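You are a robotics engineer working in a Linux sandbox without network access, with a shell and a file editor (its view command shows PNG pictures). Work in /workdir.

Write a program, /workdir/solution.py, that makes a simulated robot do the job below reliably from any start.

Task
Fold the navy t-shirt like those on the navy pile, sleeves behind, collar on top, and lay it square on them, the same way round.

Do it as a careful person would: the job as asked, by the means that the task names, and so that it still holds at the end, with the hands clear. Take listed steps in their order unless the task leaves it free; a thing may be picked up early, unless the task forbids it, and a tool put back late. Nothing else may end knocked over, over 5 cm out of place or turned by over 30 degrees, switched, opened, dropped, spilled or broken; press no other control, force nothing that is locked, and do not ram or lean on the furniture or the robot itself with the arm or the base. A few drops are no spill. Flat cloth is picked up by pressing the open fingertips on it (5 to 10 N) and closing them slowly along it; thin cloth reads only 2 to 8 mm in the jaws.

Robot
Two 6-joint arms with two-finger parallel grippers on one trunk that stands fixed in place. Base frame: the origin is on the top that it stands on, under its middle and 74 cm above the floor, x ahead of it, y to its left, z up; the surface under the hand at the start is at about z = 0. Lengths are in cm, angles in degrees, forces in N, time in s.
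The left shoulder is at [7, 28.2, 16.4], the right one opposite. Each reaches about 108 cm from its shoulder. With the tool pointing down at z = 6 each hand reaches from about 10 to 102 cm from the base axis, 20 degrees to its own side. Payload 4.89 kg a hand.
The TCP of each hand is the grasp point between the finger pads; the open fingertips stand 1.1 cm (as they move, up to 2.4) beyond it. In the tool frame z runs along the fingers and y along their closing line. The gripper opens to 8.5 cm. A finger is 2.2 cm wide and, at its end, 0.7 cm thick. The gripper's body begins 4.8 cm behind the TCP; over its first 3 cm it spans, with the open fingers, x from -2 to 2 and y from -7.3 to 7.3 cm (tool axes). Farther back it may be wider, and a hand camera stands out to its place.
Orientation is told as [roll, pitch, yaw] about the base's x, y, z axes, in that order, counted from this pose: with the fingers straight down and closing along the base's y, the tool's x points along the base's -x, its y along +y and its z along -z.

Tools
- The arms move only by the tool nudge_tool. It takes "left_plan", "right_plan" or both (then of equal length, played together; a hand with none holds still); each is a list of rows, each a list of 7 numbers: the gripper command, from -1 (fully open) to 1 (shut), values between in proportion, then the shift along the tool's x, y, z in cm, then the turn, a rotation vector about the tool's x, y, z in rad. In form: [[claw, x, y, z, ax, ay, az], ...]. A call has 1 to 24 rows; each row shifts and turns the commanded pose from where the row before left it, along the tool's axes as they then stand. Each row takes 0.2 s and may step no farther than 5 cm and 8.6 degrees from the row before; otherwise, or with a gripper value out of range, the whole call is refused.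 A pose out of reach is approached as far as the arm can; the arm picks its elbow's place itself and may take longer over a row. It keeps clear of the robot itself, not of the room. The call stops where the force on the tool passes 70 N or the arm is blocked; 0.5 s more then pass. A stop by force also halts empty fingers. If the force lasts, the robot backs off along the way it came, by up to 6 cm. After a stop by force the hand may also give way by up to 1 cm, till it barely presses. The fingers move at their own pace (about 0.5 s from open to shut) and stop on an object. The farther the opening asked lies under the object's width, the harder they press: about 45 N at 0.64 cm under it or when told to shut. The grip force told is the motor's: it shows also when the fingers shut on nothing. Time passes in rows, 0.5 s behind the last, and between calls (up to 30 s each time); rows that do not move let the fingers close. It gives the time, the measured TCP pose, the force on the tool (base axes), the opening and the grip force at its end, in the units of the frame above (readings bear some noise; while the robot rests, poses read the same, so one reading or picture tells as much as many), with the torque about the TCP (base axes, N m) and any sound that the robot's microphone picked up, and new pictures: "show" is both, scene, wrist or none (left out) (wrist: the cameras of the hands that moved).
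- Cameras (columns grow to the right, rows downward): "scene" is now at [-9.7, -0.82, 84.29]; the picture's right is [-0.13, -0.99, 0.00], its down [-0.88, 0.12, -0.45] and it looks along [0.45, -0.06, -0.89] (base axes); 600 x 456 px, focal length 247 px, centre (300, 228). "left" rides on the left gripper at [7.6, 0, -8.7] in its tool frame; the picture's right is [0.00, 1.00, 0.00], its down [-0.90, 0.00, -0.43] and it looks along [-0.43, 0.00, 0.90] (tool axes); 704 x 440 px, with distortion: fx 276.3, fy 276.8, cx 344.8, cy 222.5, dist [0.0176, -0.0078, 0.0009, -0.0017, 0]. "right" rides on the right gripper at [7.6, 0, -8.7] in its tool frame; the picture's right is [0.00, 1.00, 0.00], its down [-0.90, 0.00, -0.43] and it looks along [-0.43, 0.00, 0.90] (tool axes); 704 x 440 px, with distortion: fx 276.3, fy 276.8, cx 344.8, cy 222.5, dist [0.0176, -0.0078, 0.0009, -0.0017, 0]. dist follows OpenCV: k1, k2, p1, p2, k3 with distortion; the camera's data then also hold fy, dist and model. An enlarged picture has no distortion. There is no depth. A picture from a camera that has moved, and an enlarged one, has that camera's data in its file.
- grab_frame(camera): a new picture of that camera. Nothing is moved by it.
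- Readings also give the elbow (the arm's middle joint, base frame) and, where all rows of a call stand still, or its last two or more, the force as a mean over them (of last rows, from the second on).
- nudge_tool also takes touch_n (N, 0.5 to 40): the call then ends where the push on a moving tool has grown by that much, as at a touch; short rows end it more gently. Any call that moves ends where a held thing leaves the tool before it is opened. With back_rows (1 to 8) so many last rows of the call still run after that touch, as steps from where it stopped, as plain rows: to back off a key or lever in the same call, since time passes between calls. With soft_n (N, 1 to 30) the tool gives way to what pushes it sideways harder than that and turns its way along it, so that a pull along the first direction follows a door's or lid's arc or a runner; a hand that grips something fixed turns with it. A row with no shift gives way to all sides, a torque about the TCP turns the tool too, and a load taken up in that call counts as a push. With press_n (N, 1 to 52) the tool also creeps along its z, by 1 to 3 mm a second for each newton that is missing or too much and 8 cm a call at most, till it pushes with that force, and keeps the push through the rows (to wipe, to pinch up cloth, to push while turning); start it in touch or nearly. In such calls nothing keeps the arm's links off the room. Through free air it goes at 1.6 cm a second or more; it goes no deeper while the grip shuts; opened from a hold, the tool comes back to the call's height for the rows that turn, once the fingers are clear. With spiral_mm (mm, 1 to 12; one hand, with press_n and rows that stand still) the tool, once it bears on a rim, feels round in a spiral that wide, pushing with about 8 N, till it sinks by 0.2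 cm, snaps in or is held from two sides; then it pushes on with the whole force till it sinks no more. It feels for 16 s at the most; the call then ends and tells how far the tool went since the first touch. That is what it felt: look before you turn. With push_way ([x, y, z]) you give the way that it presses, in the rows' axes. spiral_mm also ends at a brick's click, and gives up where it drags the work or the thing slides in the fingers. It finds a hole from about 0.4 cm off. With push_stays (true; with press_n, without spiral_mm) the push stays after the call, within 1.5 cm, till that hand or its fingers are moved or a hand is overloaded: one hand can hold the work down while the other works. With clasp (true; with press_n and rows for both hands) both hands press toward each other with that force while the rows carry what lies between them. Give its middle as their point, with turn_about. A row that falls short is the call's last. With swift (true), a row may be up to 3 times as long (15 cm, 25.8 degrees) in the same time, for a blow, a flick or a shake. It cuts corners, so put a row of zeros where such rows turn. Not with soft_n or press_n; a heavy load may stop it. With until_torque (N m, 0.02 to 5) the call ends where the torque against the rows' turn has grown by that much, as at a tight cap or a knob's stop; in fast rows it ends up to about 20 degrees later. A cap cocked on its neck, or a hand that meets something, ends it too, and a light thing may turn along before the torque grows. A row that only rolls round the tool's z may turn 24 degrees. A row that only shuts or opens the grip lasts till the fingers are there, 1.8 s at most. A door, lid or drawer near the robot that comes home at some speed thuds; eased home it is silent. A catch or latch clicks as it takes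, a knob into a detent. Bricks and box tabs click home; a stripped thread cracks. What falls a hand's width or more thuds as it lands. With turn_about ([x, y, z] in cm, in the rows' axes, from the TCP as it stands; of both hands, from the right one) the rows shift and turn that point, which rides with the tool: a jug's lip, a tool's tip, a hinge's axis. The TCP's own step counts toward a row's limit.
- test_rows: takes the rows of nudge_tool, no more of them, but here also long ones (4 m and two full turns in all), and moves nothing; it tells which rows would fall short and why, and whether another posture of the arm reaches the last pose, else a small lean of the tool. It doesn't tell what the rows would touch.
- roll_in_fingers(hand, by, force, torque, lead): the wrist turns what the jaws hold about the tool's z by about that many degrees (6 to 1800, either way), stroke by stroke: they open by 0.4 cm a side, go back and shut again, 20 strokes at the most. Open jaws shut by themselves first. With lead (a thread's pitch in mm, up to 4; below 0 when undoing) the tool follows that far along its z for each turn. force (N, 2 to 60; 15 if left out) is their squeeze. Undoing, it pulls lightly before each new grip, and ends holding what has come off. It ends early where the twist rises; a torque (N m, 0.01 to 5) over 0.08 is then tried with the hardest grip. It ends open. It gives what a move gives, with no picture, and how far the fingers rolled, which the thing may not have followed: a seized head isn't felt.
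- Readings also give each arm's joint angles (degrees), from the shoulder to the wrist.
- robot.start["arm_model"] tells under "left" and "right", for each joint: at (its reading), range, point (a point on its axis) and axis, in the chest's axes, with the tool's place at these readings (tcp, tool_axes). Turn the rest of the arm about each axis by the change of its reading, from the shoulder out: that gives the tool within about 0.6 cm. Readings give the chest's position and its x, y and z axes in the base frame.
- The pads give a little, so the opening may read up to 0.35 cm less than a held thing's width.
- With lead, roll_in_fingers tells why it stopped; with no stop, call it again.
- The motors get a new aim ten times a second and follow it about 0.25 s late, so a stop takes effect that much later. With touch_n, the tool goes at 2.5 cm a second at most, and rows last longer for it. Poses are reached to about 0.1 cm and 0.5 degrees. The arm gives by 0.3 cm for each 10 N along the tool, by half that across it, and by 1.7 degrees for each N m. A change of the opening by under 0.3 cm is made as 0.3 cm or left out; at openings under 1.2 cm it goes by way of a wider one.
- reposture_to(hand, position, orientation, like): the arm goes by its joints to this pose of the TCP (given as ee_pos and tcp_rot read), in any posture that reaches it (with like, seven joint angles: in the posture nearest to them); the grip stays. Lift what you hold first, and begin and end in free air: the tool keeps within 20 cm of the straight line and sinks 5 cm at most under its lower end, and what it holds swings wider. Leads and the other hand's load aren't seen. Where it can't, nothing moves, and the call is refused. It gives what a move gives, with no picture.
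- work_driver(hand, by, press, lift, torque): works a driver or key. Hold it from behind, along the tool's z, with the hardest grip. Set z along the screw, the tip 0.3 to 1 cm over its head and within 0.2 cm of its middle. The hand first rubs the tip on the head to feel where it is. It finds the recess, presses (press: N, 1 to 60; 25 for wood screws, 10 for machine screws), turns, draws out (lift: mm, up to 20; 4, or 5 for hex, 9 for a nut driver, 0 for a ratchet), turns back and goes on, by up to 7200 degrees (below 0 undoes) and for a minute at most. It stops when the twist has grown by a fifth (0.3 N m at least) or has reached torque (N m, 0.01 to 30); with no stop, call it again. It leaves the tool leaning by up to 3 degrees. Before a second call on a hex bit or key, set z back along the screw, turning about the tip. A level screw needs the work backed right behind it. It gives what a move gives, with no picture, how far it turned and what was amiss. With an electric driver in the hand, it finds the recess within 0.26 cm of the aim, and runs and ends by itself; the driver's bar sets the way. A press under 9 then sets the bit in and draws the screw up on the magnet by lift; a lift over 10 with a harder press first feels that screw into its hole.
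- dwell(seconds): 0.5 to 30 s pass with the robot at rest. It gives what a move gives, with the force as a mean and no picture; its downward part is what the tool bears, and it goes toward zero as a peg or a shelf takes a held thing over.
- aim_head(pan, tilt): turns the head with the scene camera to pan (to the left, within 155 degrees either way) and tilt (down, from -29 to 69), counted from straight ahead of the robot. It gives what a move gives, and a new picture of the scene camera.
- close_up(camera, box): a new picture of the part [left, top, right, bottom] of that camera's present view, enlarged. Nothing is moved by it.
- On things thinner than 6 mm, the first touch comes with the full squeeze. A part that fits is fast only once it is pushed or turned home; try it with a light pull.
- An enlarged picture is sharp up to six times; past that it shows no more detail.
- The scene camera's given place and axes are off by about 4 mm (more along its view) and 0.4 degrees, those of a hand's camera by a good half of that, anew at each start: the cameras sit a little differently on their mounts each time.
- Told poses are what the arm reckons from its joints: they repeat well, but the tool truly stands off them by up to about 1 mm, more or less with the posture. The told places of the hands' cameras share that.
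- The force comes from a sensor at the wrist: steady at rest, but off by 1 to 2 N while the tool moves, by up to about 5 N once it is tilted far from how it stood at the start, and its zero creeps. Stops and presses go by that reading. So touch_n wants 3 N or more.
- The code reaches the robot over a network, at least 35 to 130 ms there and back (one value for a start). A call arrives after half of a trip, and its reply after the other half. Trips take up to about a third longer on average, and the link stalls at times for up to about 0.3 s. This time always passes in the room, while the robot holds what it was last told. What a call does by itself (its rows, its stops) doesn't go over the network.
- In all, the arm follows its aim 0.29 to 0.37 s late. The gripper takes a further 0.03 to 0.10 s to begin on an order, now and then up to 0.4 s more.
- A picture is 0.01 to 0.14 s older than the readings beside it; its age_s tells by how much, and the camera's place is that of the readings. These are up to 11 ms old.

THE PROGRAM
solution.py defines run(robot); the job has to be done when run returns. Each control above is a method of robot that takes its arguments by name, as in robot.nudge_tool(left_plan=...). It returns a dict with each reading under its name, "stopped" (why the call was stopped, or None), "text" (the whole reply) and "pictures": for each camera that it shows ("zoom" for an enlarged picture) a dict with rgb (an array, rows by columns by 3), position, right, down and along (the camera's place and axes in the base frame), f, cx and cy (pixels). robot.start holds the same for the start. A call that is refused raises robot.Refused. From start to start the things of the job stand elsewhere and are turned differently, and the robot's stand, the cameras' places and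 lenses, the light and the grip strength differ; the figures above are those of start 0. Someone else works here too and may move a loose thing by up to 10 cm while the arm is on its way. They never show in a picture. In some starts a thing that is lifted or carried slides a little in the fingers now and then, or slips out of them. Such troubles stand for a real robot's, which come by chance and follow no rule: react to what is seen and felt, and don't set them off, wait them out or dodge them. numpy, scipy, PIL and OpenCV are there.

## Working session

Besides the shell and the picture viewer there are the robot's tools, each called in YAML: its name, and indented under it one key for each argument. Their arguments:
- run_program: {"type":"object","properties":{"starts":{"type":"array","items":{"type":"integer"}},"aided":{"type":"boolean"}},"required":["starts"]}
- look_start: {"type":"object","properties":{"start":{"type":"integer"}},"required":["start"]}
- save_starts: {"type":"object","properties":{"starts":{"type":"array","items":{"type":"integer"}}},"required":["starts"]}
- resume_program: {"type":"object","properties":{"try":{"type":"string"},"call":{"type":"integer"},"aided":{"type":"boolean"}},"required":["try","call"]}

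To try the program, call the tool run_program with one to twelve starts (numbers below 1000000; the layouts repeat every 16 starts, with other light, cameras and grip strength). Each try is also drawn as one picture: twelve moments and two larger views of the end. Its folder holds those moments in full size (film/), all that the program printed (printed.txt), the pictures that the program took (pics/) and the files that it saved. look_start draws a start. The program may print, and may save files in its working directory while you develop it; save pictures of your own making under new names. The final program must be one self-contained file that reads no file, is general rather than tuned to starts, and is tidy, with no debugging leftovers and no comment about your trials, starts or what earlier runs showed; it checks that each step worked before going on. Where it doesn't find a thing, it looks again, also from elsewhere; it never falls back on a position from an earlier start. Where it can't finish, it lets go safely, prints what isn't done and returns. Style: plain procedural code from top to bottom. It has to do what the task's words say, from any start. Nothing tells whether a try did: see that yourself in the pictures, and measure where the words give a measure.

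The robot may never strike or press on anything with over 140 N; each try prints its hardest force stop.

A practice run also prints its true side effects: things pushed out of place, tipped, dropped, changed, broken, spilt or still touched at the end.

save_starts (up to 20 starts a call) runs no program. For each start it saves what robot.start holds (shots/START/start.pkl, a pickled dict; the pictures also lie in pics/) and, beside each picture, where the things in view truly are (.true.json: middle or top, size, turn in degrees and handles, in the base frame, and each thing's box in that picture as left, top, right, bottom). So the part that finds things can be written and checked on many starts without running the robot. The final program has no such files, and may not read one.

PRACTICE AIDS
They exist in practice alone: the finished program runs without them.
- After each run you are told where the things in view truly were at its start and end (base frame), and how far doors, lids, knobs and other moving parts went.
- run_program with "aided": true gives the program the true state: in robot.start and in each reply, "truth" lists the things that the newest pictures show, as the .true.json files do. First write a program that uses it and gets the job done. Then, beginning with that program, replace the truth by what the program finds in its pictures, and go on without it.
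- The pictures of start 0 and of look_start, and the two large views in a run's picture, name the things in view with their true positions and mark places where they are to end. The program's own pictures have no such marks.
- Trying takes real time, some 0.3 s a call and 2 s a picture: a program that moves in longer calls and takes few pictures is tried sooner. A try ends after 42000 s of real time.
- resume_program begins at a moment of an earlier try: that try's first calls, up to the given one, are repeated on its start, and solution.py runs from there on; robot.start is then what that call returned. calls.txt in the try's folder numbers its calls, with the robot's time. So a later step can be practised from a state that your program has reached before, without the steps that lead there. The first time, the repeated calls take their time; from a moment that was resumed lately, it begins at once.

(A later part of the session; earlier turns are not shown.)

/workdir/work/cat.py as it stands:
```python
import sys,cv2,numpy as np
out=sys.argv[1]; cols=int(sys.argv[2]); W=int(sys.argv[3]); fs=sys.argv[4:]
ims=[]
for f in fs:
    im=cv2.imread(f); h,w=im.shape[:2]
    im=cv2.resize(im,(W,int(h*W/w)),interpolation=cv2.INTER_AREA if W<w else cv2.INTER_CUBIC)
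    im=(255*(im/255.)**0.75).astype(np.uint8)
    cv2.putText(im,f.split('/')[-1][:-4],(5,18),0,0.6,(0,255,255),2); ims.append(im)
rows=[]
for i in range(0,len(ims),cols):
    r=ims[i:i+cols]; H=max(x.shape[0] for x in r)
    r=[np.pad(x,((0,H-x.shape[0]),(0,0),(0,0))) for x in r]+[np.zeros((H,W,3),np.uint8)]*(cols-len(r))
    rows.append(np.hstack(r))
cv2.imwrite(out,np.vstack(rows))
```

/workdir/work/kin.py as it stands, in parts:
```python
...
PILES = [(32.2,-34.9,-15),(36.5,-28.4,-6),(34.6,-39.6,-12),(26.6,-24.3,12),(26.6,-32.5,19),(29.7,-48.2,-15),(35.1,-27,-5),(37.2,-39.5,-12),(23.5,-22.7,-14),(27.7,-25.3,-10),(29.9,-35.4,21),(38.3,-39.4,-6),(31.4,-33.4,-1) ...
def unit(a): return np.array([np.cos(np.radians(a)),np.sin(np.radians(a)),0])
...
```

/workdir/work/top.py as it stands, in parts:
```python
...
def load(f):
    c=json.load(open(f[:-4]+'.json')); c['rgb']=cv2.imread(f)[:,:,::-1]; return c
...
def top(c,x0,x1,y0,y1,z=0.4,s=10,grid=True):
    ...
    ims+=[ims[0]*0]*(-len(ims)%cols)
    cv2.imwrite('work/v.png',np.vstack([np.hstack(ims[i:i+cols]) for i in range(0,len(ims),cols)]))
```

run_program:
  starts: [0,16,32,2,18,34,7,23,39,10,26,13]
  aided: true

```text
start 0: the program ran to its end; ended at 75 s after 30 calls; force stops 0; side effects: none; picture: runs/009_start0/film.png
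truly, at the start (base frame, cm): navy t-shirt middle [38.1, 2.0, 0.2], its own corners (two of the hem, then the upper outer ends) [[15.0, -14.7, 0.2], [15.0, 18.6, 0.2], [49.6, 27.2, 0.3], [49.6, -23.2, 0.3]], the middle of its top edge [58.4, 2.0, 0.2], 100% lying open; mailing bags pack middle [62.5, 45.0, 1.8], turned -90.0 degrees; folded red t-shirt middle [36.5, 40.8, 3.1], turned -89.0 degrees; folded navy t-shirt middle [32.2, -34.9, 5.2], turned -105.0 degrees; folded red t-shirt middle [36.9, 40.1, 1.0], turned -91.0 degrees; tissue paper pack middle [62.5, -41.0, 1.8], turned -90.0 degrees; folded navy t-shirt middle [32.0, -35.4, 3.1], turned -103.0 degrees; folded navy t-shirt middle [32.4, -35.9, 1.0], turned -106.0 degrees
truly, at the end (base frame, cm): navy t-shirt middle [30.9, -30.4, 7.7], its own corners (two of the hem, then the upper outer ends) [[40.0, -38.6, 8.5], [37.9, -41.7, 7.9], [35.0, -28.3, 10.7], [33.1, -23.4, 10.3]], the middle of its top edge [35.1, -22.7, 2.7], 30% lying open; folded navy t-shirt middle [32.2, -34.9, 5.2], turned -105.0 degrees; folded navy t-shirt middle [32.0, -35.4, 3.1], turned -103.0 degrees; folded navy t-shirt middle [32.4, -35.9, 1.0], turned -106.0 degrees; tissue paper pack middle [62.5, -41.0, 1.8], turned -90.0 degrees

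start 16: the program ran to its end; ended at 76 s after 30 calls; force stops 0; side effects: none; picture: runs/009_start16/film.png
truly, at the start (base frame, cm): navy t-shirt middle [38.1, 2.0, 0.2], its own corners (two of the hem, then the upper outer ends) [[15.0, -14.7, 0.2], [15.0, 18.6, 0.2], [49.6, 27.2, 0.3], [49.6, -23.2, 0.3]], the middle of its top edge [58.4, 2.0, 0.2], 100% lying open; mailing bags pack middle [62.5, 45.0, 1.8], turned -90.0 degrees; tissue paper pack middle [62.5, -41.0, 1.8], turned -90.0 degrees; folded red t-shirt middle [36.5, 40.8, 3.1], turned -89.0 degrees; folded navy t-shirt middle [32.2, -34.9, 5.2], turned -105.0 degrees; folded red t-shirt middle [36.9, 40.1, 1.0], turned -91.0 degrees; folded navy t-shirt middle [32.0, -35.4, 3.1], turned -103.0 degrees
truly, at the end (base frame, cm): navy t-shirt middle [33.7, -27.9, 5.5], its own corners (two of the hem, then the upper outer ends) [[39.4, -34.6, 7.7], [38.1, -40.0, 8.8], [39.7, -24.2, 3.0], [30.6, -21.3, 2.0]], the middle of its top edge [37.7, -15.8, 0.2], 31% lying open; folded navy t-shirt middle [32.2, -34.9, 5.2], turned -105.0 degrees; folded navy t-shirt middle [32.0, -35.4, 3.1], turned -103.0 degrees; folded navy t-shirt middle [32.4, -35.9, 1.0], turned -106.0 degrees; tissue paper pack middle [62.5, -41.0, 1.8], turned -90.0 degrees

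start 32: the program ran to its end; ended at 64 s after 25 calls; force stops 0; side effects: none; picture: runs/009_start32/film.png
truly, at the start (base frame, cm): navy t-shirt middle [38.1, 2.0, 0.2], its own corners (two of the hem, then the upper outer ends) [[15.0, -14.7, 0.2], [15.0, 18.6, 0.2], [49.6, 27.2, 0.3], [49.6, -23.2, 0.3]], the middle of its top edge [58.4, 2.0, 0.2], 100% lying open; folded red t-shirt middle [36.5, 40.8, 3.1], turned -89.0 degrees; folded red t-shirt middle [36.9, 40.1, 1.0], turned -91.0 degrees; mailing bags pack middle [62.5, 45.0, 1.8], turned -90.0 degrees; tissue paper pack middle [62.5, -41.0, 1.8], turned -90.0 degrees; folded navy t-shirt middle [32.2, -34.9, 5.2], turned -105.0 degrees; folded navy t-shirt middle [32.0, -35.4, 3.1], turned -103.0 degrees
truly, at the end (base frame, cm): navy t-shirt middle [42.2, 2.8, 2.1], its own corners (two of the hem, then the upper outer ends) [[48.9, 4.7, 1.3], [53.7, 0.8, 1.2], [42.2, 8.8, 3.2], [43.4, -1.2, 1.1]], the middle of its top edge [49.5, 4.6, 0.8], 23% lying open; folded navy t-shirt middle [32.2, -34.9, 5.2], turned -105.0 degrees; folded navy t-shirt middle [32.0, -35.4, 3.1], turned -103.0 degrees; tissue paper pack middle [62.5, -41.0, 1.8], turned -90.0 degrees; folded navy t-shirt middle [32.4, -35.9, 1.0], turned -106.0 degrees; folded red t-shirt middle [36.5, 40.8, 3.1], turned -89.0 degrees; folded red t-shirt middle [36.9, 40.1, 1.0], turned -91.0 degrees

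start 2: the program ran to its end; ended at 77 s after 30 calls; force stops 0; side effects: none; picture: runs/009_start2/film.png
truly, at the start (base frame, cm): navy t-shirt middle [38.1, 2.0, 0.2], its own corners (two of the hem, then the upper outer ends) [[15.0, -14.7, 0.2], [15.0, 18.6, 0.2], [49.6, 27.2, 0.3], [49.6, -23.2, 0.3]], the middle of its top edge [58.4, 2.0, 0.2], 100% lying open; mailing bags pack middle [62.5, 45.0, 1.8], turned -90.0 degrees; folded red t-shirt middle [36.5, 40.8, 3.1], turned -89.0 degrees; folded red t-shirt middle [36.9, 40.1, 1.0], turned -91.0 degrees; tissue paper pack middle [62.5, -41.0, 1.8], turned -90.0 degrees; folded navy t-shirt middle [34.6, -39.6, 5.2], turned -102.0 degrees; folded navy t-shirt middle [34.4, -40.2, 3.1], turned -101.0 degrees; folded navy t-shirt middle [34.8, -40.7, 1.0], turned -103.0 degrees
truly, at the end (base frame, cm): navy t-shirt middle [33.0, -35.5, 8.1], its own corners (two of the hem, then the upper outer ends) [[44.9, -40.8, 7.3], [37.0, -46.5, 8.4], [34.7, -35.0, 9.4], [33.2, -29.0, 10.8]], the middle of its top edge [36.5, -30.5, 5.6], 28% lying open; folded navy t-shirt middle [34.6, -39.6, 5.2], turned -102.0 degrees; folded navy t-shirt middle [34.4, -40.2, 3.1], turned -101.0 degrees; folded navy t-shirt middle [34.8, -40.7, 1.0], turned -103.0 degrees; tissue paper pack middle [62.5, -41.0, 1.8], turned -90.0 degrees

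start 18: the program ran to its end; ended at 74 s after 32 calls; force stops 0; side effects: none; picture: runs/009_start18/film.png
truly, at the start (base frame, cm): navy t-shirt middle [38.1, 2.0, 0.2], its own corners (two of the hem, then the upper outer ends) [[15.0, -14.7, 0.2], [15.0, 18.6, 0.2], [49.6, 27.2, 0.3], [49.6, -23.2, 0.3]], the middle of its top edge [58.4, 2.0, 0.2], 100% lying open; tissue paper pack middle [62.5, -41.0, 1.8], turned -90.0 degrees; mailing bags pack middle [62.5, 45.0, 1.8], turned -90.0 degrees; folded red t-shirt middle [36.5, 40.8, 3.1], turned -89.0 degrees; folded red t-shirt middle [36.9, 40.1, 1.0], turned -91.0 degrees; folded navy t-shirt middle [34.6, -39.6, 5.2], turned -102.0 degrees; folded navy t-shirt middle [34.4, -40.2, 3.1], turned -101.0 degrees; folded navy t-shirt middle [34.8, -40.7, 1.0], turned -103.0 degrees
truly, at the end (base frame, cm): navy t-shirt middle [32.1, -35.3, 7.6], its own corners (two of the hem, then the upper outer ends) [[42.8, -37.5, 9.8], [41.4, -42.5, 7.7], [34.0, -34.9, 11.2], [31.9, -43.3, 8.0]], the middle of its top edge [35.6, -27.5, 6.6], 29% lying open; folded navy t-shirt middle [34.6, -39.6, 5.2], turned -102.0 degrees; folded navy t-shirt middle [34.4, -40.2, 3.1], turned -101.0 degrees; folded navy t-shirt middle [34.8, -40.7, 1.0], turned -103.0 degrees; tissue paper pack middle [62.5, -41.0, 1.8], turned -90.0 degrees

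start 34: the program ran to its end; ended at 61 s after 25 calls; force stops 0; side effects: none; picture: runs/009_start34/film.png
truly, at the start (base frame, cm): navy t-shirt middle [38.1, 2.0, 0.2], its own corners (two of the hem, then the upper outer ends) [[15.0, -14.7, 0.2], [15.0, 18.6, 0.2], [49.6, 27.2, 0.3], [49.6, -23.2, 0.3]], the middle of its top edge [58.4, 2.0, 0.2], 100% lying open; mailing bags pack middle [62.5, 45.0, 1.8], turned -90.0 degrees; folded navy t-shirt middle [34.6, -39.6, 5.2], turned -102.0 degrees; tissue paper pack middle [62.5, -41.0, 1.8], turned -90.0 degrees; folded navy t-shirt middle [34.4, -40.2, 3.1], turned -101.0 degrees; folded navy t-shirt middle [34.8, -40.7, 1.0], turned -103.0 degrees; folded red t-shirt middle [36.5, 40.8, 3.1], turned -89.0 degrees; folded red t-shirt middle [36.9, 40.1, 1.0], turned -91.0 degrees
truly, at the end (base frame, cm): navy t-shirt middle [38.3, 2.4, 2.0], its own corners (two of the hem, then the upper outer ends) [[42.9, 6.5, 0.3], [40.2, 0.0, 0.1], [45.5, 6.3, 1.4], [43.4, -2.1, 0.1]], the middle of its top edge [48.0, 2.1, 0.7], 24% lying open; folded navy t-shirt middle [34.6, -39.6, 5.2], turned -102.0 degrees; folded navy t-shirt middle [34.4, -40.2, 3.1], turned -101.0 degrees; tissue paper pack middle [62.5, -41.0, 1.8], turned -90.0 degrees; folded navy t-shirt middle [34.8, -40.7, 1.0], turned -103.0 degrees; folded red t-shirt middle [36.5, 40.8, 3.1], turned -89.0 degrees; folded red t-shirt middle [36.9, 40.1, 1.0], turned -91.0 degrees

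start 7: the program ran to its end; ended at 74 s after 30 calls; force stops 0; side effects: none; picture: runs/009_start7/film.png
truly, at the start (base frame, cm): navy t-shirt middle [38.1, 2.0, 0.2], its own corners (two of the hem, then the upper outer ends) [[15.0, -14.7, 0.2], [15.0, 18.6, 0.2], [49.6, 27.2, 0.3], [49.6, -23.2, 0.3]], the middle of its top edge [58.4, 2.0, 0.2], 100% lying open; tissue paper pack middle [62.5, -41.0, 1.8], turned -90.0 degrees; folded navy t-shirt middle [37.2, -39.5, 5.2], turned -102.0 degrees; folded navy t-shirt middle [37.0, -40.1, 3.1], turned -101.0 degrees; folded navy t-shirt middle [37.4, -40.6, 1.0], turned -104.0 degrees; folded red t-shirt middle [36.5, 40.8, 3.1], turned -89.0 degrees; folded red t-shirt middle [36.9, 40.1, 1.0], turned -91.0 degrees; mailing bags pack middle [62.5, 45.0, 1.8], turned -90.0 degrees
truly, at the end (base frame, cm): navy t-shirt middle [38.4, -39.3, 7.7], its own corners (two of the hem, then the upper outer ends) [[45.7, -39.6, 7.4], [44.4, -42.5, 7.4], [42.2, -33.8, 7.8], [41.1, -45.5, 7.2]], the middle of its top edge [49.0, -41.0, 5.1], 26% lying open; folded navy t-shirt middle [37.2, -39.5, 5.2], turned -102.0 degrees; folded navy t-shirt middle [37.0, -40.1, 3.1], turned -101.0 degrees; folded navy t-shirt middle [37.4, -40.6, 1.0], turned -104.0 degrees; tissue paper pack middle [62.5, -41.0, 1.8], turned -90.0 degrees; lens cleaner bottle middle [61.8, -77.0, 21.4], turned -70.0 degrees
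truly, parts that move: lens cleaner pump slides from 0 (shut) to 6 (open) mm: -0 at the start, -0 to -0 on the way, -0 at the end

start 23: the program ran to its end; ended at 74 s after 32 calls; force stops 0; side effects: none; picture: runs/009_start23/film.png
truly, at the start (base frame, cm): navy t-shirt middle [38.1, 2.0, 0.2], its own corners (two of the hem, then the upper outer ends) [[15.0, -14.7, 0.2], [15.0, 18.6, 0.2], [49.6, 27.2, 0.3], [49.6, -23.2, 0.3]], the middle of its top edge [58.4, 2.0, 0.2], 100% lying open; mailing bags pack middle [62.5, 45.0, 1.8], turned -90.0 degrees; folded red t-shirt middle [36.5, 40.8, 3.1], turned -89.0 degrees; folded red t-shirt middle [36.9, 40.1, 1.0], turned -91.0 degrees; tissue paper pack middle [62.5, -41.0, 1.8], turned -90.0 degrees; folded navy t-shirt middle [37.2, -39.5, 5.2], turned -102.0 degrees; folded navy t-shirt middle [37.0, -40.1, 3.1], turned -101.0 degrees; folded navy t-shirt middle [37.4, -40.6, 1.0], turned -104.0 degrees
truly, at the end (base frame, cm): navy t-shirt middle [35.4, -37.6, 8.0], its own corners (two of the hem, then the upper outer ends) [[47.1, -38.5, 8.7], [44.9, -46.1, 8.0], [38.0, -35.3, 9.1], [35.2, -44.0, 7.8]], the middle of its top edge [39.1, -34.8, 10.0], 27% lying open; folded navy t-shirt middle [37.2, -39.5, 5.2], turned -102.0 degrees; folded navy t-shirt middle [37.0, -40.1, 3.1], turned -101.0 degrees; folded navy t-shirt middle [37.4, -40.6, 1.0], turned -104.0 degrees; tissue paper pack middle [62.5, -41.0, 1.8], turned -90.0 degrees; lens cleaner bottle middle [61.8, -77.0, 21.4], turned -70.0 degrees

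start 39: the program ran to its end; ended at 56 s after 24 calls; force stops 0; side effects: none; picture: runs/009_start39/film.png
truly, at the start (base frame, cm): navy t-shirt middle [38.1, 2.0, 0.2], its own corners (two of the hem, then the upper outer ends) [[15.0, -14.7, 0.2], [15.0, 18.6, 0.2], [49.6, 27.2, 0.3], [49.6, -23.2, 0.3]], the middle of its top edge [58.4, 2.0, 0.2], 100% lying open; folded red t-shirt middle [36.5, 40.8, 3.1], turned -89.0 degrees; folded red t-shirt middle [36.9, 40.1, 1.0], turned -91.0 degrees; mailing bags pack middle [62.5, 45.0, 1.8], turned -90.0 degrees; folded navy t-shirt middle [37.2, -39.5, 5.2], turned -102.0 degrees; tissue paper pack middle [62.5, -41.0, 1.8], turned -90.0 degrees; folded navy t-shirt middle [37.0, -40.1, 3.1], turned -101.0 degrees; folded navy t-shirt middle [37.4, -40.6, 1.0], turned -104.0 degrees
truly, at the end (base frame, cm): navy t-shirt middle [42.1, -1.1, 2.1], its own corners (two of the hem, then the upper outer ends) [[53.4, 4.4, 1.4], [52.1, -7.5, 0.8], [43.5, 4.2, 3.6], [43.9, 1.9, 2.6]], the middle of its top edge [52.6, -0.9, 1.8], 24% lying open; folded navy t-shirt middle [37.2, -39.5, 5.2], turned -102.0 degrees; folded navy t-shirt middle [37.0, -40.1, 3.1], turned -101.0 degrees; tissue paper pack middle [62.5, -41.0, 1.8], turned -90.0 degrees; folded navy t-shirt middle [37.4, -40.6, 1.0], turned -104.0 degrees; folded red t-shirt middle [36.5, 40.8, 3.1], turned -89.0 degrees; folded red t-shirt middle [36.9, 40.1, 1.0], turned -91.0 degrees

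start 10: the program ran to its end; ended at 74 s after 30 calls; force stops 0; side effects: none; picture: runs/009_start10/film.png
truly, at the start (base frame, cm): navy t-shirt middle [38.1, 2.0, 0.2], its own corners (two of the hem, then the upper outer ends) [[15.0, -14.7, 0.2], [15.0, 18.6, 0.2], [49.6, 27.2, 0.3], [49.6, -23.2, 0.3]], the middle of its top edge [58.4, 2.0, 0.2], 100% lying open; folded red t-shirt middle [36.5, 40.8, 3.1], turned -89.0 degrees; folded red t-shirt middle [36.9, 40.1, 1.0], turned -91.0 degrees; mailing bags pack middle [62.5, 45.0, 1.8], turned -90.0 degrees; tissue paper pack middle [62.5, -41.0, 1.8], turned -90.0 degrees; folded navy t-shirt middle [29.9, -35.4, 5.2], turned -69.0 degrees; folded navy t-shirt middle [29.8, -35.7, 3.1], turned -68.0 degrees; folded navy t-shirt middle [30.6, -35.8, 1.0], turned -70.0 degrees
truly, at the end (base frame, cm): navy t-shirt middle [30.1, -34.4, 7.7], its own corners (two of the hem, then the upper outer ends) [[37.9, -31.1, 7.8], [37.5, -32.5, 8.1], [30.5, -29.0, 7.6], [34.7, -38.7, 7.5]], the middle of its top edge [40.1, -31.4, 6.6], 25% lying open; folded navy t-shirt middle [29.9, -35.4, 5.2], turned -69.0 degrees; folded navy t-shirt middle [29.8, -35.7, 3.1], turned -68.0 degrees; folded navy t-shirt middle [30.6, -35.8, 1.0], turned -70.0 degrees; tissue paper pack middle [62.5, -41.0, 1.8], turned -90.0 degrees

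start 26: the program ran to its end; ended at 78 s after 31 calls; force stops 0; side effects: none; picture: runs/009_start26/film.png
truly, at the start (base frame, cm): navy t-shirt middle [38.1, 2.0, 0.2], its own corners (two of the hem, then the upper outer ends) [[15.0, -14.7, 0.2], [15.0, 18.6, 0.2], [49.6, 27.2, 0.3], [49.6, -23.2, 0.3]], the middle of its top edge [58.4, 2.0, 0.2], 100% lying open; tissue paper pack middle [62.5, -41.0, 1.8], turned -90.0 degrees; folded red t-shirt middle [36.5, 40.8, 3.1], turned -89.0 degrees; folded navy t-shirt middle [29.9, -35.4, 5.2], turned -69.0 degrees; folded red t-shirt middle [36.9, 40.1, 1.0], turned -91.0 degrees; mailing bags pack middle [62.5, 45.0, 1.8], turned -90.0 degrees; folded navy t-shirt middle [29.8, -35.7, 3.1], turned -68.0 degrees; folded navy t-shirt middle [30.6, -35.8, 1.0], turned -70.0 degrees
truly, at the end (base frame, cm): navy t-shirt middle [33.0, -27.0, 6.2], its own corners (two of the hem, then the upper outer ends) [[35.2, -24.5, 11.3], [33.6, -37.5, 7.5], [33.5, -21.0, 0.7], [36.1, -22.8, 6.0]], the middle of its top edge [41.8, -17.6, 0.1], 26% lying open; folded navy t-shirt middle [30.0, -35.3, 5.2], turned -70.0 degrees; folded navy t-shirt middle [29.9, -35.6, 3.1], turned -68.0 degrees; folded navy t-shirt middle [30.6, -35.8, 1.0], turned -70.0 degrees; tissue paper pack middle [62.5, -41.0, 1.8], turned -90.0 degrees

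start 13: the program ran to its end; ended at 75 s after 34 calls; force stops 0; side effects: none; picture: runs/009_start13/film.png
truly, at the start (base frame, cm): navy t-shirt middle [38.1, 2.0, 0.2], its own corners (two of the hem, then the upper outer ends) [[15.0, -14.7, 0.2], [15.0, 18.6, 0.2], [49.6, 27.2, 0.3], [49.6, -23.2, 0.3]], the middle of its top edge [58.4, 2.0, 0.2], 100% lying open; tissue paper pack middle [62.5, -41.0, 1.8], turned -90.0 degrees; mailing bags pack middle [62.5, 45.0, 1.8], turned -90.0 degrees; folded navy t-shirt middle [32.7, -40.5, 5.2], turned -113.0 degrees; folded red t-shirt middle [36.5, 40.8, 3.1], turned -89.0 degrees; folded red t-shirt middle [36.9, 40.1, 1.0], turned -91.0 degrees; folded navy t-shirt middle [32.4, -40.3, 3.1], turned -112.0 degrees; folded navy t-shirt middle [32.7, -40.8, 1.0], turned -115.0 degrees
truly, at the end (base frame, cm): navy t-shirt middle [30.4, -40.1, 7.9], its own corners (two of the hem, then the upper outer ends) [[41.8, -40.3, 8.5], [38.6, -46.6, 7.3], [31.9, -36.8, 8.1], [30.4, -45.1, 7.8]], the middle of its top edge [39.2, -43.1, 7.0], 26% lying open; folded navy t-shirt middle [32.7, -40.5, 5.2], turned -113.0 degrees; folded navy t-shirt middle [32.4, -40.3, 3.1], turned -112.0 degrees; folded navy t-shirt middle [32.7, -40.8, 1.0], turned -115.0 degrees; tissue paper pack middle [62.5, -41.0, 1.8], turned -90.0 degrees; lens cleaner pump middle [61.8, -77.0, 28.0], slid to -0.0 (shut 0.0, open 0.6); microfibre lens cloth middle [28.1, -81.2, 16.1], its own corners [[18.3, -72.8, 16.2], [19.6, -90.5, 16.1], [37.3, -89.3, 16.2], [36.0, -71.7, 16.1]], 100% lying open
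truly, parts that move: lens cleaner pump slides from 0 (shut) to 6 (open) mm: -0 at the start, -0 to -0 on the way, -0 at the end
```

```bash
cd /workdir; for n in 0 16 32 2 18 34 7 23 39 10 26 13; do echo "== $n: $(grep -v -E 'TRUE|^[0-9]+ \{' runs/009_start$n/log.txt | sed -E 's/ t=[0-9.]+//; s/ Fz=[-0-9.,]+//; s/np.float64//g; s/\[[^]]*\]$//; s/(over|hang|edge|laid|end) (w=[0-9.,]+) z=[0-9.,]+/\1 \2/; s/([0-9]\.[0-9]{2})[0-9]+/\1/g' | tr '\n' ';' | cut -c1-700)"; done; ls runs/009_start0/pics | grep png | tr '\n' ' '
```

```text
== 0: side pinch w=0.32,0.28 z=2.64,2.66 ;side over w=0.32,0.28 ;side pinch w=0.44,0.32 z=2.65,2.63 ;side over w=0.44,0.32 ;strip 4.37 16.64 {1: (15.94), -1: (14.44)};hem pinch w=0.37,0.37 z=2.77,2.77 ;hem over w=0.37,0.39 ;packet [48.5  3.3  0. ] -3.1 21.2 19.4;spin w=8.51,8.49 z=2.04,21.92  [-0.3, -0.3, -90.2] -61.4;packet [49.6  3.4  0. ] 4.3 21.6 19.4;{1: (-10.04), -1: (-10.81)};end pose 0 0 True L 17.5 ;grip w=0.44,0.44 z=2.98,3.25 ;hang w=0.39,0.44 ;edge w=0.37,0.44  ;laid w=0.39,0.44 ;end w=8.49,8.51 ;
== 16: side pinch w=0.36,0.27 z=2.61,2.65 ;side over w=0.41,0.27 ;side pinch w=0.41,0.27 z=2.61,2.65 ;side over w=0.41,0.27 ;strip 2.64 17.99 {1: (15.19), -1: (15.04)};hem pinch w=0.41,0.41 z=2.77,2.8 ;hem over w=0.41,0.36 ;packet [50.4  2.4  0. ] -0.7 22.2 19.3;spin w=8.64,8.52 z=1.76,21.92  [0.0, -0.1, -89.8] -61.1;packet [51.2  2.2  0. ] 4.1 21.1 19.1;{1: (-9.57), -1: (-10.54)};end pose 35 27 True L 16.9 ;grip w=0.65,0.56 z=3.22,3.31 ;hang w=0.56,0.53 ;edge w=0.48,0.53  ;laid w=0.48,0.53 ;end w=8.52,8.52 ;
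== 32: side pinch w=0.48,0.44 z=2.62,2.63 ;side over w=0.44,0.44 ;side pinch w=0.48,0.44 z=2.63,2.62 ;side over w=0.48,0.44 ;strip 2.94 18.59 {1: (15.79), -1: (15.49)};hem pinch w=0.44,0.37 z=2.79,2.8 ;hem over w=0.44,0.41 ;packet [51.2  3.4  0. ] -3.5 22.0 19.6;grip w=0.68,8.53 z=2.65,22.03 ;hang w=0.48,8.53 ;laid w=0.41,8.53 ;
== 2: side pinch w=0.32,0.4 z=2.59,2.6 ;side over w=0.32,0.4 ;side pinch w=0.32,0.32 z=2.56,2.63 ;side over w=0.32,0.32 ;strip 2.02 17.24 {1: (15.04), -1: (15.49)};hem pinch w=0.4,0.4 z=2.72,2.77 ;hem over w=0.4,0.4 ;packet [48.7  1.6  0. ] 1.7 20.5 19.2;spin w=8.52,8.47 z=2.26,22.03  [-0.1, -0.2, 180.0] -149.8;packet [49.8  1.4  0. ] 15.3 22.3 19.1;{1: (-8.93), -1: (-11.05)};end pose 0 0 True L 17.5 ;grip w=0.79,0.43 z=3.11,2.92 ;hang w=0.76,0.4 ;edge w=0.68,0.4  ;laid w=0.68,0.4 ;end w=8.47,8.52 ;
== 18: side pinch w=0.38,0.29 z=2.63,2.59 ;side over w=0.38,0.29 ;side pinch w=0.29,0.29 z=2.62,2.59 ;side over w=0.29,0.29 ;strip 1.34 17.69 {1: (14.74), -1: (15.04)};hem pinch w=0.77,0.64 z=2.87,2.75 ;hem over w=0.77,0.38 ;packet [51.1  2.   0. ] -3.7 21.5 19.2;spin w=8.51,8.48 z=1.86,22.09  [0.4, -0.2, -90.4] -61.7;packet [51.5  2.1  0. ] 11.3 22.2 19.2;{1: (-8.66), -1: (-10.98)};end pose 35 28 True L 17.2 ;grip w=0.9,0.45 z=3.08,3.06 ;hang w=0.83,0.45 ;edge w=0.77,0.45  ;laid w=0.77,0.45 ;end w=8.48,8.51 ;
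== 34: side pinch w=0.4,0.29 z=2.6,2.6 ;side over w=0.4,0.32 ;side pinch w=0.36,0.29 z=2.65,2.61 ;side over w=0.32,0.29 ;strip 2.94 18.29 {1: (15.49), -1: (15.34)};hem pinch w=0.43,0.43 z=2.81,2.78 ;hem over w=0.4,0.4 ;packet [51.8  2.4  0. ] 1.0 22.0 19.4;grip w=0.56,8.51 z=2.74,21.89 ;hang w=0.52,8.51 ;laid w=0.52,8.51 ;
== 7: side pinch w=0.35,0.38 z=2.61,2.63 ;side over w=0.35,0.45 ;side pinch w=0.32,0.32 z=2.63,2.61 ;side over w=0.32,0.32 ;strip 2.64 17.69 {1: (15.04), -1: (14.89)};hem pinch w=0.38,0.35 z=2.74,2.79 ;hem over w=0.38,0.35 ;packet [49.1  1.9  0. ] 0.6 21.4 18.8;spin w=8.79,8.47 z=1.56,22.02  [0.5, -0.4, -89.9] -60.1;packet [50.8  1.3  0. ] 4.6 22.9 18.5;{1: (-10.52), -1: (-10.90)};end pose 0 15 True L 17.5 ;grip w=0.45,0.38 z=3.19,3.16 ;hang w=0.38,0.38 ;edge w=0.38,0.38  ;laid w=0.38,0.38 ;end w=8.5,8.5 ;
== 23: side pinch w=0.32,0.24 z=2.64,2.61 ;side over w=0.32,0.24 ;side pinch w=0.28,0.28 z=2.65,2.6 ;side over w=0.28,0.28 ;strip 2.49 18.59 {1: (15.04), -1: (14.89)};hem pinch w=0.35,0.38 z=2.76,2.76 ;hem over w=0.35,0.45 ;packet [48.7  2.1  0. ] 0.5 20.5 19.3;spin w=8.57,8.5 z=1.84,21.96  [0.3, -0.1, -90.2] -60.3;packet [49.5  1.9  0. ] 9.0 22.2 19.2;{1: (-9.28), -1: (-10.47)};end pose 20 28 True L 17.3 ;grip w=0.8,0.49 z=3.1,3.02 ;hang w=0.73,0.45 ;edge w=0.63,0.45  ;laid w=0.63,0.45 ;end w=8.5,8.47 ;
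== 39: side pinch w=0.31,0.31 z=2.61,2.65 ;side over w=0.31,0.31 ;side pinch w=0.29,0.41 z=2.62,2.64 ;side over w=0.29,0.41 ;strip 2.47 16.34 {1: (14.89), -1: (15.19)};hem pinch w=0.41,0.43 z=2.78,2.78 ;hem over w=0.41,0.36 ;packet [51.1  2.5  0. ] 1.7 21.7 19.2;grip w=0.65,8.52 z=3.18,21.97 ;hang w=0.6,8.52 ;laid w=0.65,8.52 ;
== 10: side pinch w=0.41,0.27 z=2.59,2.65 ;side over w=0.41,0.27 ;side pinch w=0.32,0.24 z=2.58,2.65 ;side over w=0.32,0.24 ;strip 1.82 16.64 {1: (14.74), -1: (15.04)};hem pinch w=0.35,0.41 z=2.8,2.83 ;hem over w=0.35,0.41 ;packet [48.4  2.1  0. ] 1.7 20.7 18.6;spin w=8.64,8.53 z=1.96,22.0  [0.4, 0.1, 180.0] -150.1;packet [49.4  2.2  0. ] 5.0 21.5 18.8;{1: (-9.63), -1: (-10.72)};end pose 0 27 True L 17.2 ;grip w=0.68,0.51 z=3.08,3.06 ;hang w=0.68,0.32 ;edge w=0.65,0.27  ;laid w=0.65,0.27 ;end w=8.53,8.48 ;
== 26: side pinch w=0.32,0.32 z=2.65,2.63 ;side over w=0.32,0.32 ;side pinch w=0.28,0.28 z=2.62,2.62 ;side over w=0.24,0.28 ;strip 1.79 17.69 {1: (15.04), -1: (15.19)};hem pinch w=0.36,0.36 z=2.82,2.86 ;hem over w=0.36,0.36 ;packet [50.9  1.7  0. ] 0.0 23.5 18.4;spin w=8.56,8.53 z=1.84,22.93  [0.1, 0.2, -90.5] -61.4;packet [51.9  1.6  0. ] 10.9 22.5 18.2;{1: (-9.39), -1: (-10.69)};end pose 35 0 True L 18.6 ;grip w=0.52,0.2 z=3.19,3.04 ;hang w=0.44,0.2 ;edge w=0.44,0.16  ;laid w=0.44,0.16 ;end w=8.53,8.53 ;
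== 13: side pinch w=0.44,0.44 z=2.62,2.64 ;side over w=0.44,0.44 ;side pinch w=0.51,0.41 z=2.66,2.63 ;side over w=0.48,0.44 ;strip 3.22 18.74 {1: (15.19), -1: (15.34)};hem pinch w=0.31,0.41 z=2.82,2.82 ;hem over w=0.31,0.41 ;packet [50.2  3.8  0. ] -5.1 22.3 19.3;spin w=8.53,8.53 z=2.1,21.97  [0.1, 0.0, -135.0] -107.4;packet [51.   3.7  0. ] 5.4 21.4 19.3;{1: (-9.43), -1: (-10.68)};end pose 0 28 True L 16.0 ;grip w=0.71,0.75 z=3.33,3.37 ;hang w=0.65,0.71 ;edge w=0.61,0.68  ;laid w=0.61,0.71 ;end w=8.53,8.53 ;
000_left.png 000_right.png 000_scene.png 008_left.png 008_right.png 016_left.png 016_right.png 020_left.png 020_right.png 021_left.png 021_right.png 024_left.png 024_right.png 024_scene.png 026_left.png 029_left.png 029_scene.png 031_left.png 031_right.png 032_left.png 032_right.png 034_left.png 034_right.png 034_scene.png 035_left.png 035_right.png 035_scene.png 036_left.png 036_right.png 036_scene.png 038_left.png 038_right.png 038_scene.png 
```

```bash
cd /workdir; cat > work/pk.py <<'E'
"pk.py run kind index box cols starts...: rectified views of the index-th picture of that camera"
import sys,glob; sys.path.insert(0,'work')
from top import *
run,cam,idx,box,cols=sys.argv[1:6]; x0,x1,y0,y1,z,s=map(float,box.split(',')); cols=int(cols); ims=[]
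for n in sys.argv[6:]:
    fs=sorted(glob.glob(f'runs/{run}_start{n}/pics/*_{cam}.png'))
    for i in idx.split(','):
        if not -len(fs)<=int(i)<len(fs): continue
        f=fs[int(i)]; im=top(load(f),x0,x1,y0,y1,z,s); cv2.putText(im,f'{n} '+f.split('/')[-1][:3],(25,im.shape[0]-8),0,.5,(0,255,0),2); ims.append(im)
ims+=[ims[0]*0]*(-len(ims)%cols)
cv2.imwrite('work/v.png',np.vstack([np.hstack(ims[i:i+cols]) for i in range(0,len(ims),cols)]))
E
python3 work/pk.py 009 left 2 12,48,-11,15,0.5,9 6 0 16 32 2 18 34 7 23 39 10 26 13; cp work/v.png work/m0.png;  python3 work/pk.py 009 left 5 35,65,-11,15,0.8,9 6 0 16 32 2 18 34 7 23 39 10 26 13; python3 -c "
import cv2,numpy as np; cv2.imwrite('work/v.png',np.vstack([cv2.imread('work/m0.png'),cv2.imread('work/v.png')]))"
```

```text
(no output)
```

View /workdir/work/v.png

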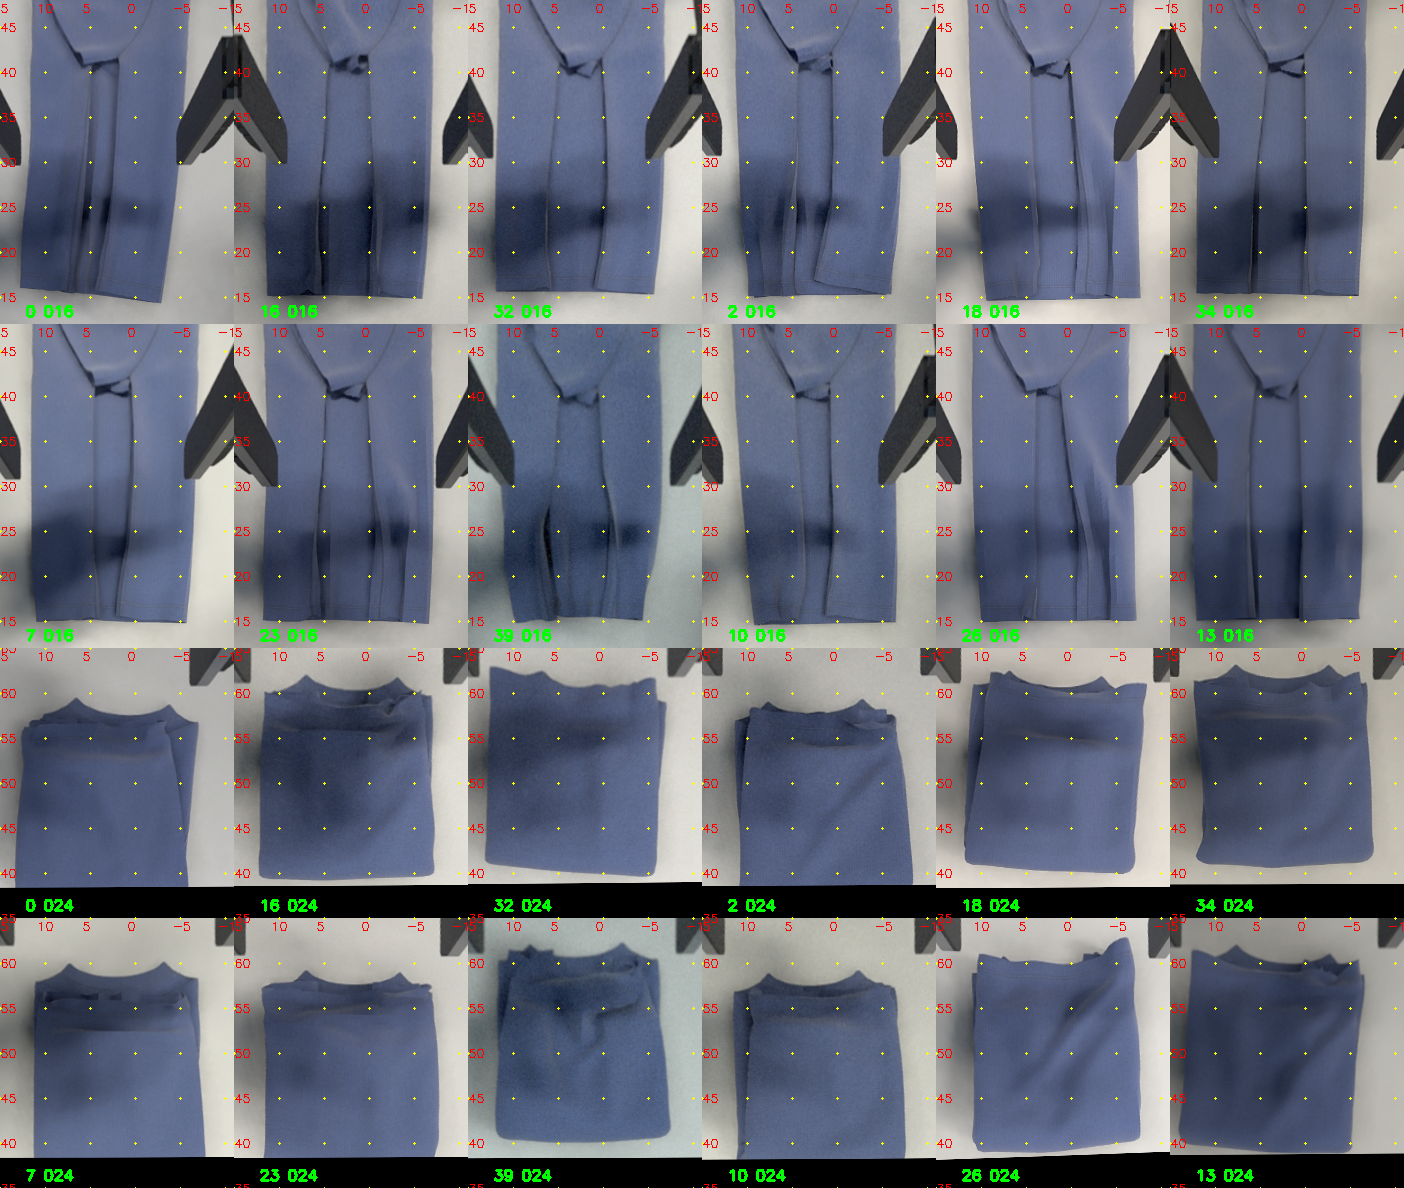

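```bash
cd /workdir; cat > work/pe.py <<'E'
"pe.py run cam idx cols starts: rectified about each layout's pile"
import sys,glob; sys.path.insert(0,'work')
from top import *
from kin import PILES,unit
run,cam,idx,cols=sys.argv[1:5]; cols=int(cols); ims=[]
for n in sys.argv[5:]:
    f=sorted(glob.glob(f'runs/{run}_start{n}/pics/*_{cam}.png'))[int(idx)]
    cx,cy,a=PILES[int(n)%16]; s=8; R=17
    im=top(load(f),cx-R,cx+R,cy-R,cy+R,7.5,s,False)
    P=[np.array([cx,cy,0])+u*11.45*unit(a)+v*9.45*unit(a+90) for u,v in ((1,1),(1,-1),(-1,-1),(-1,1))]
    cv2.polylines(im,[np.array([[(cy+R-p[1])*s,(cx+R-p[0])*s] for p in P],np.int32)],True,(0,255,255),1)
    cv2.putText(im,f'{n} '+f.split('/')[-1][:3],(5,im.shape[0]-8),0,.5,(0,255,0),2); ims.append(im)
ims+=[ims[0]*0]*(-len(ims)%cols)
cv2.imwrite('work/v.png',np.vstack([np.hstack(ims[i:i+cols]) for i in range(0,len(ims),cols)]))
E
python3 - <<'E'
import glob,subprocess,cv2,numpy as np,sys
sys.path.insert(0,'work')
from top import *
ims=[]
for n in (0,16,2,18,7,23,10,26,13):
    f=sorted(glob.glob(f'runs/009_start{n}/pics/*_scene.png'))[2].replace('scene','left')
    im=top(load(f),35,65,-12,16,0.8,9); cv2.putText(im,f'{n}',(25,im.shape[0]-8),0,.5,(0,255,0),2); ims.append(im)
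for n in (32,34,39):
    f=sorted(glob.glob(f'runs/009_start{n}/pics/*_left.png'))[-1]
    im=top(load(f),27,57,-12,16,0.8,9); cv2.putText(im,f'{n} end',(25,im.shape[0]-8),0,.5,(0,255,0),2); ims.append(im)
cv2.imwrite('work/m0.png',np.vstack([np.hstack(ims[:6]),np.hstack(ims[6:])]))
E
python3 work/pe.py 009 right -1 5 0 16 2 18 7 23 10 26 13; python3 -c "
import cv2,numpy as np; a,b=cv2.imread('work/m0.png'),cv2.imread('work/v.png'); b=np.pad(b,((0,0),(0,a.shape[1]-b.shape[1]),(0,0))); cv2.imwrite('work/v.png',np.vstack([a,b]))"
```

```text
(no output)
```

View /workdir/work/v.png

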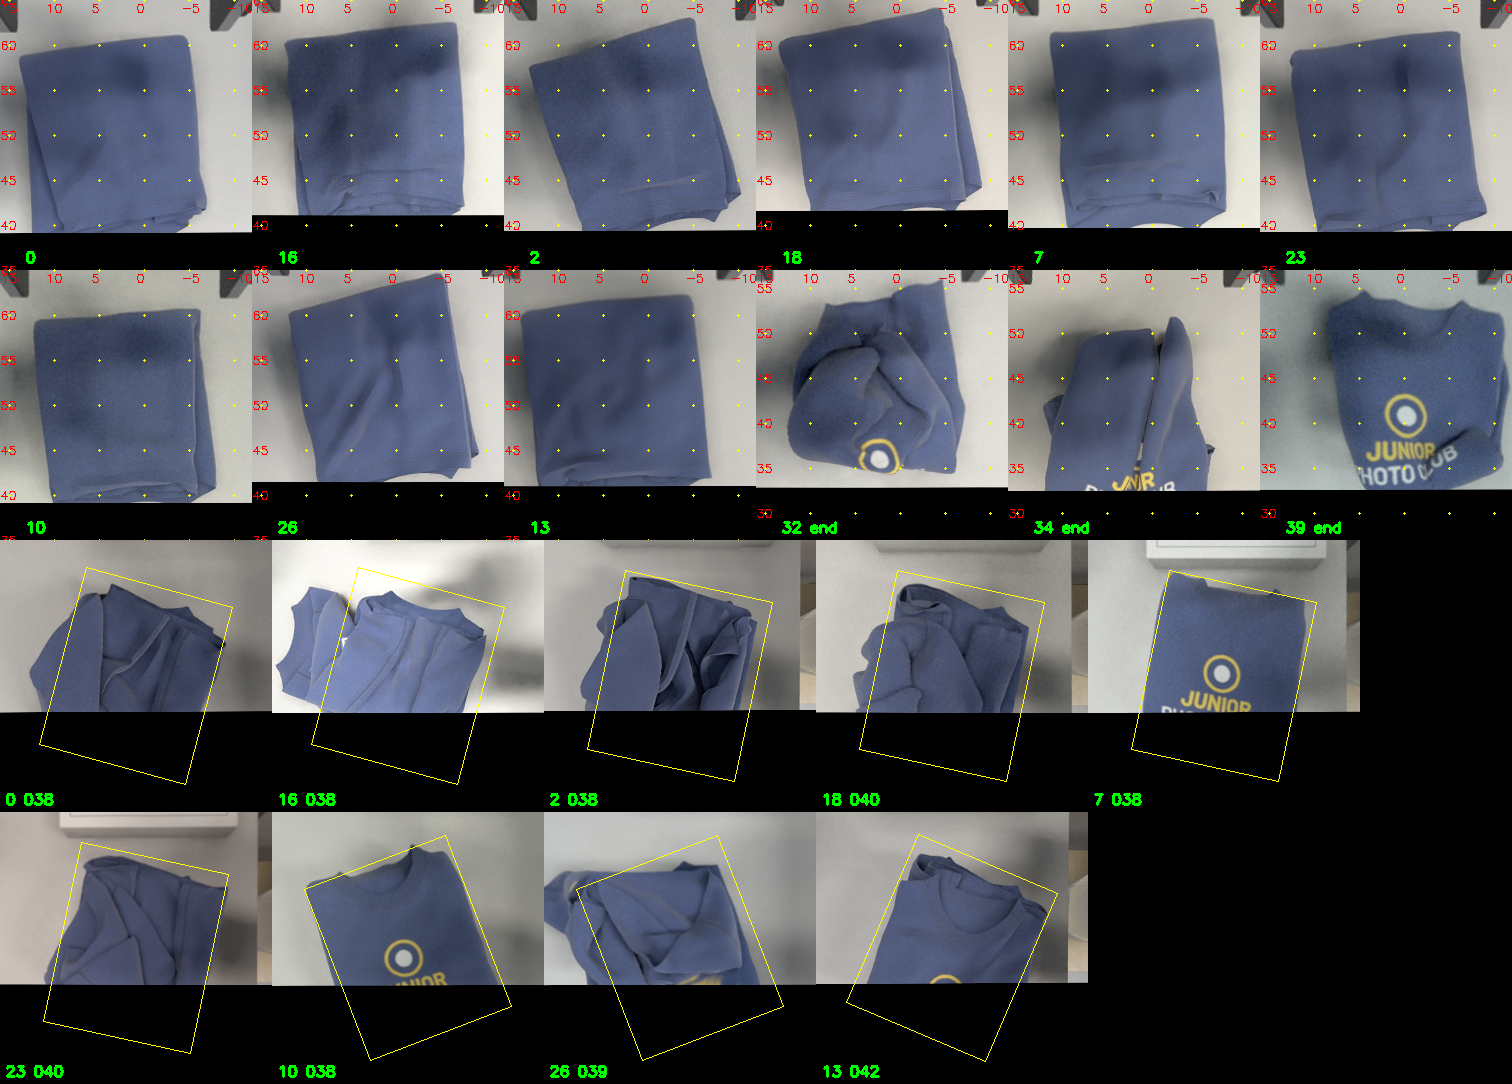

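```bash
cd /workdir; python3 work/cat.py work/v.png 4 440 runs/009_start7/pics/03[12468]_left.png runs/009_start7/pics/03[468]_right.png runs/009_start10/pics/03[1246]_left.png runs/009_start10/pics/03[2468]_right.png; ls runs/009_start7/film
```

```text
00_0s.png
01_7s.png
02_18s.png
03_23s.png
04_30s.png
05_40s.png
06_47s.png
07_58s.png
08_61s.png
09_65s.png
10_74s.png
11_74s.png
```

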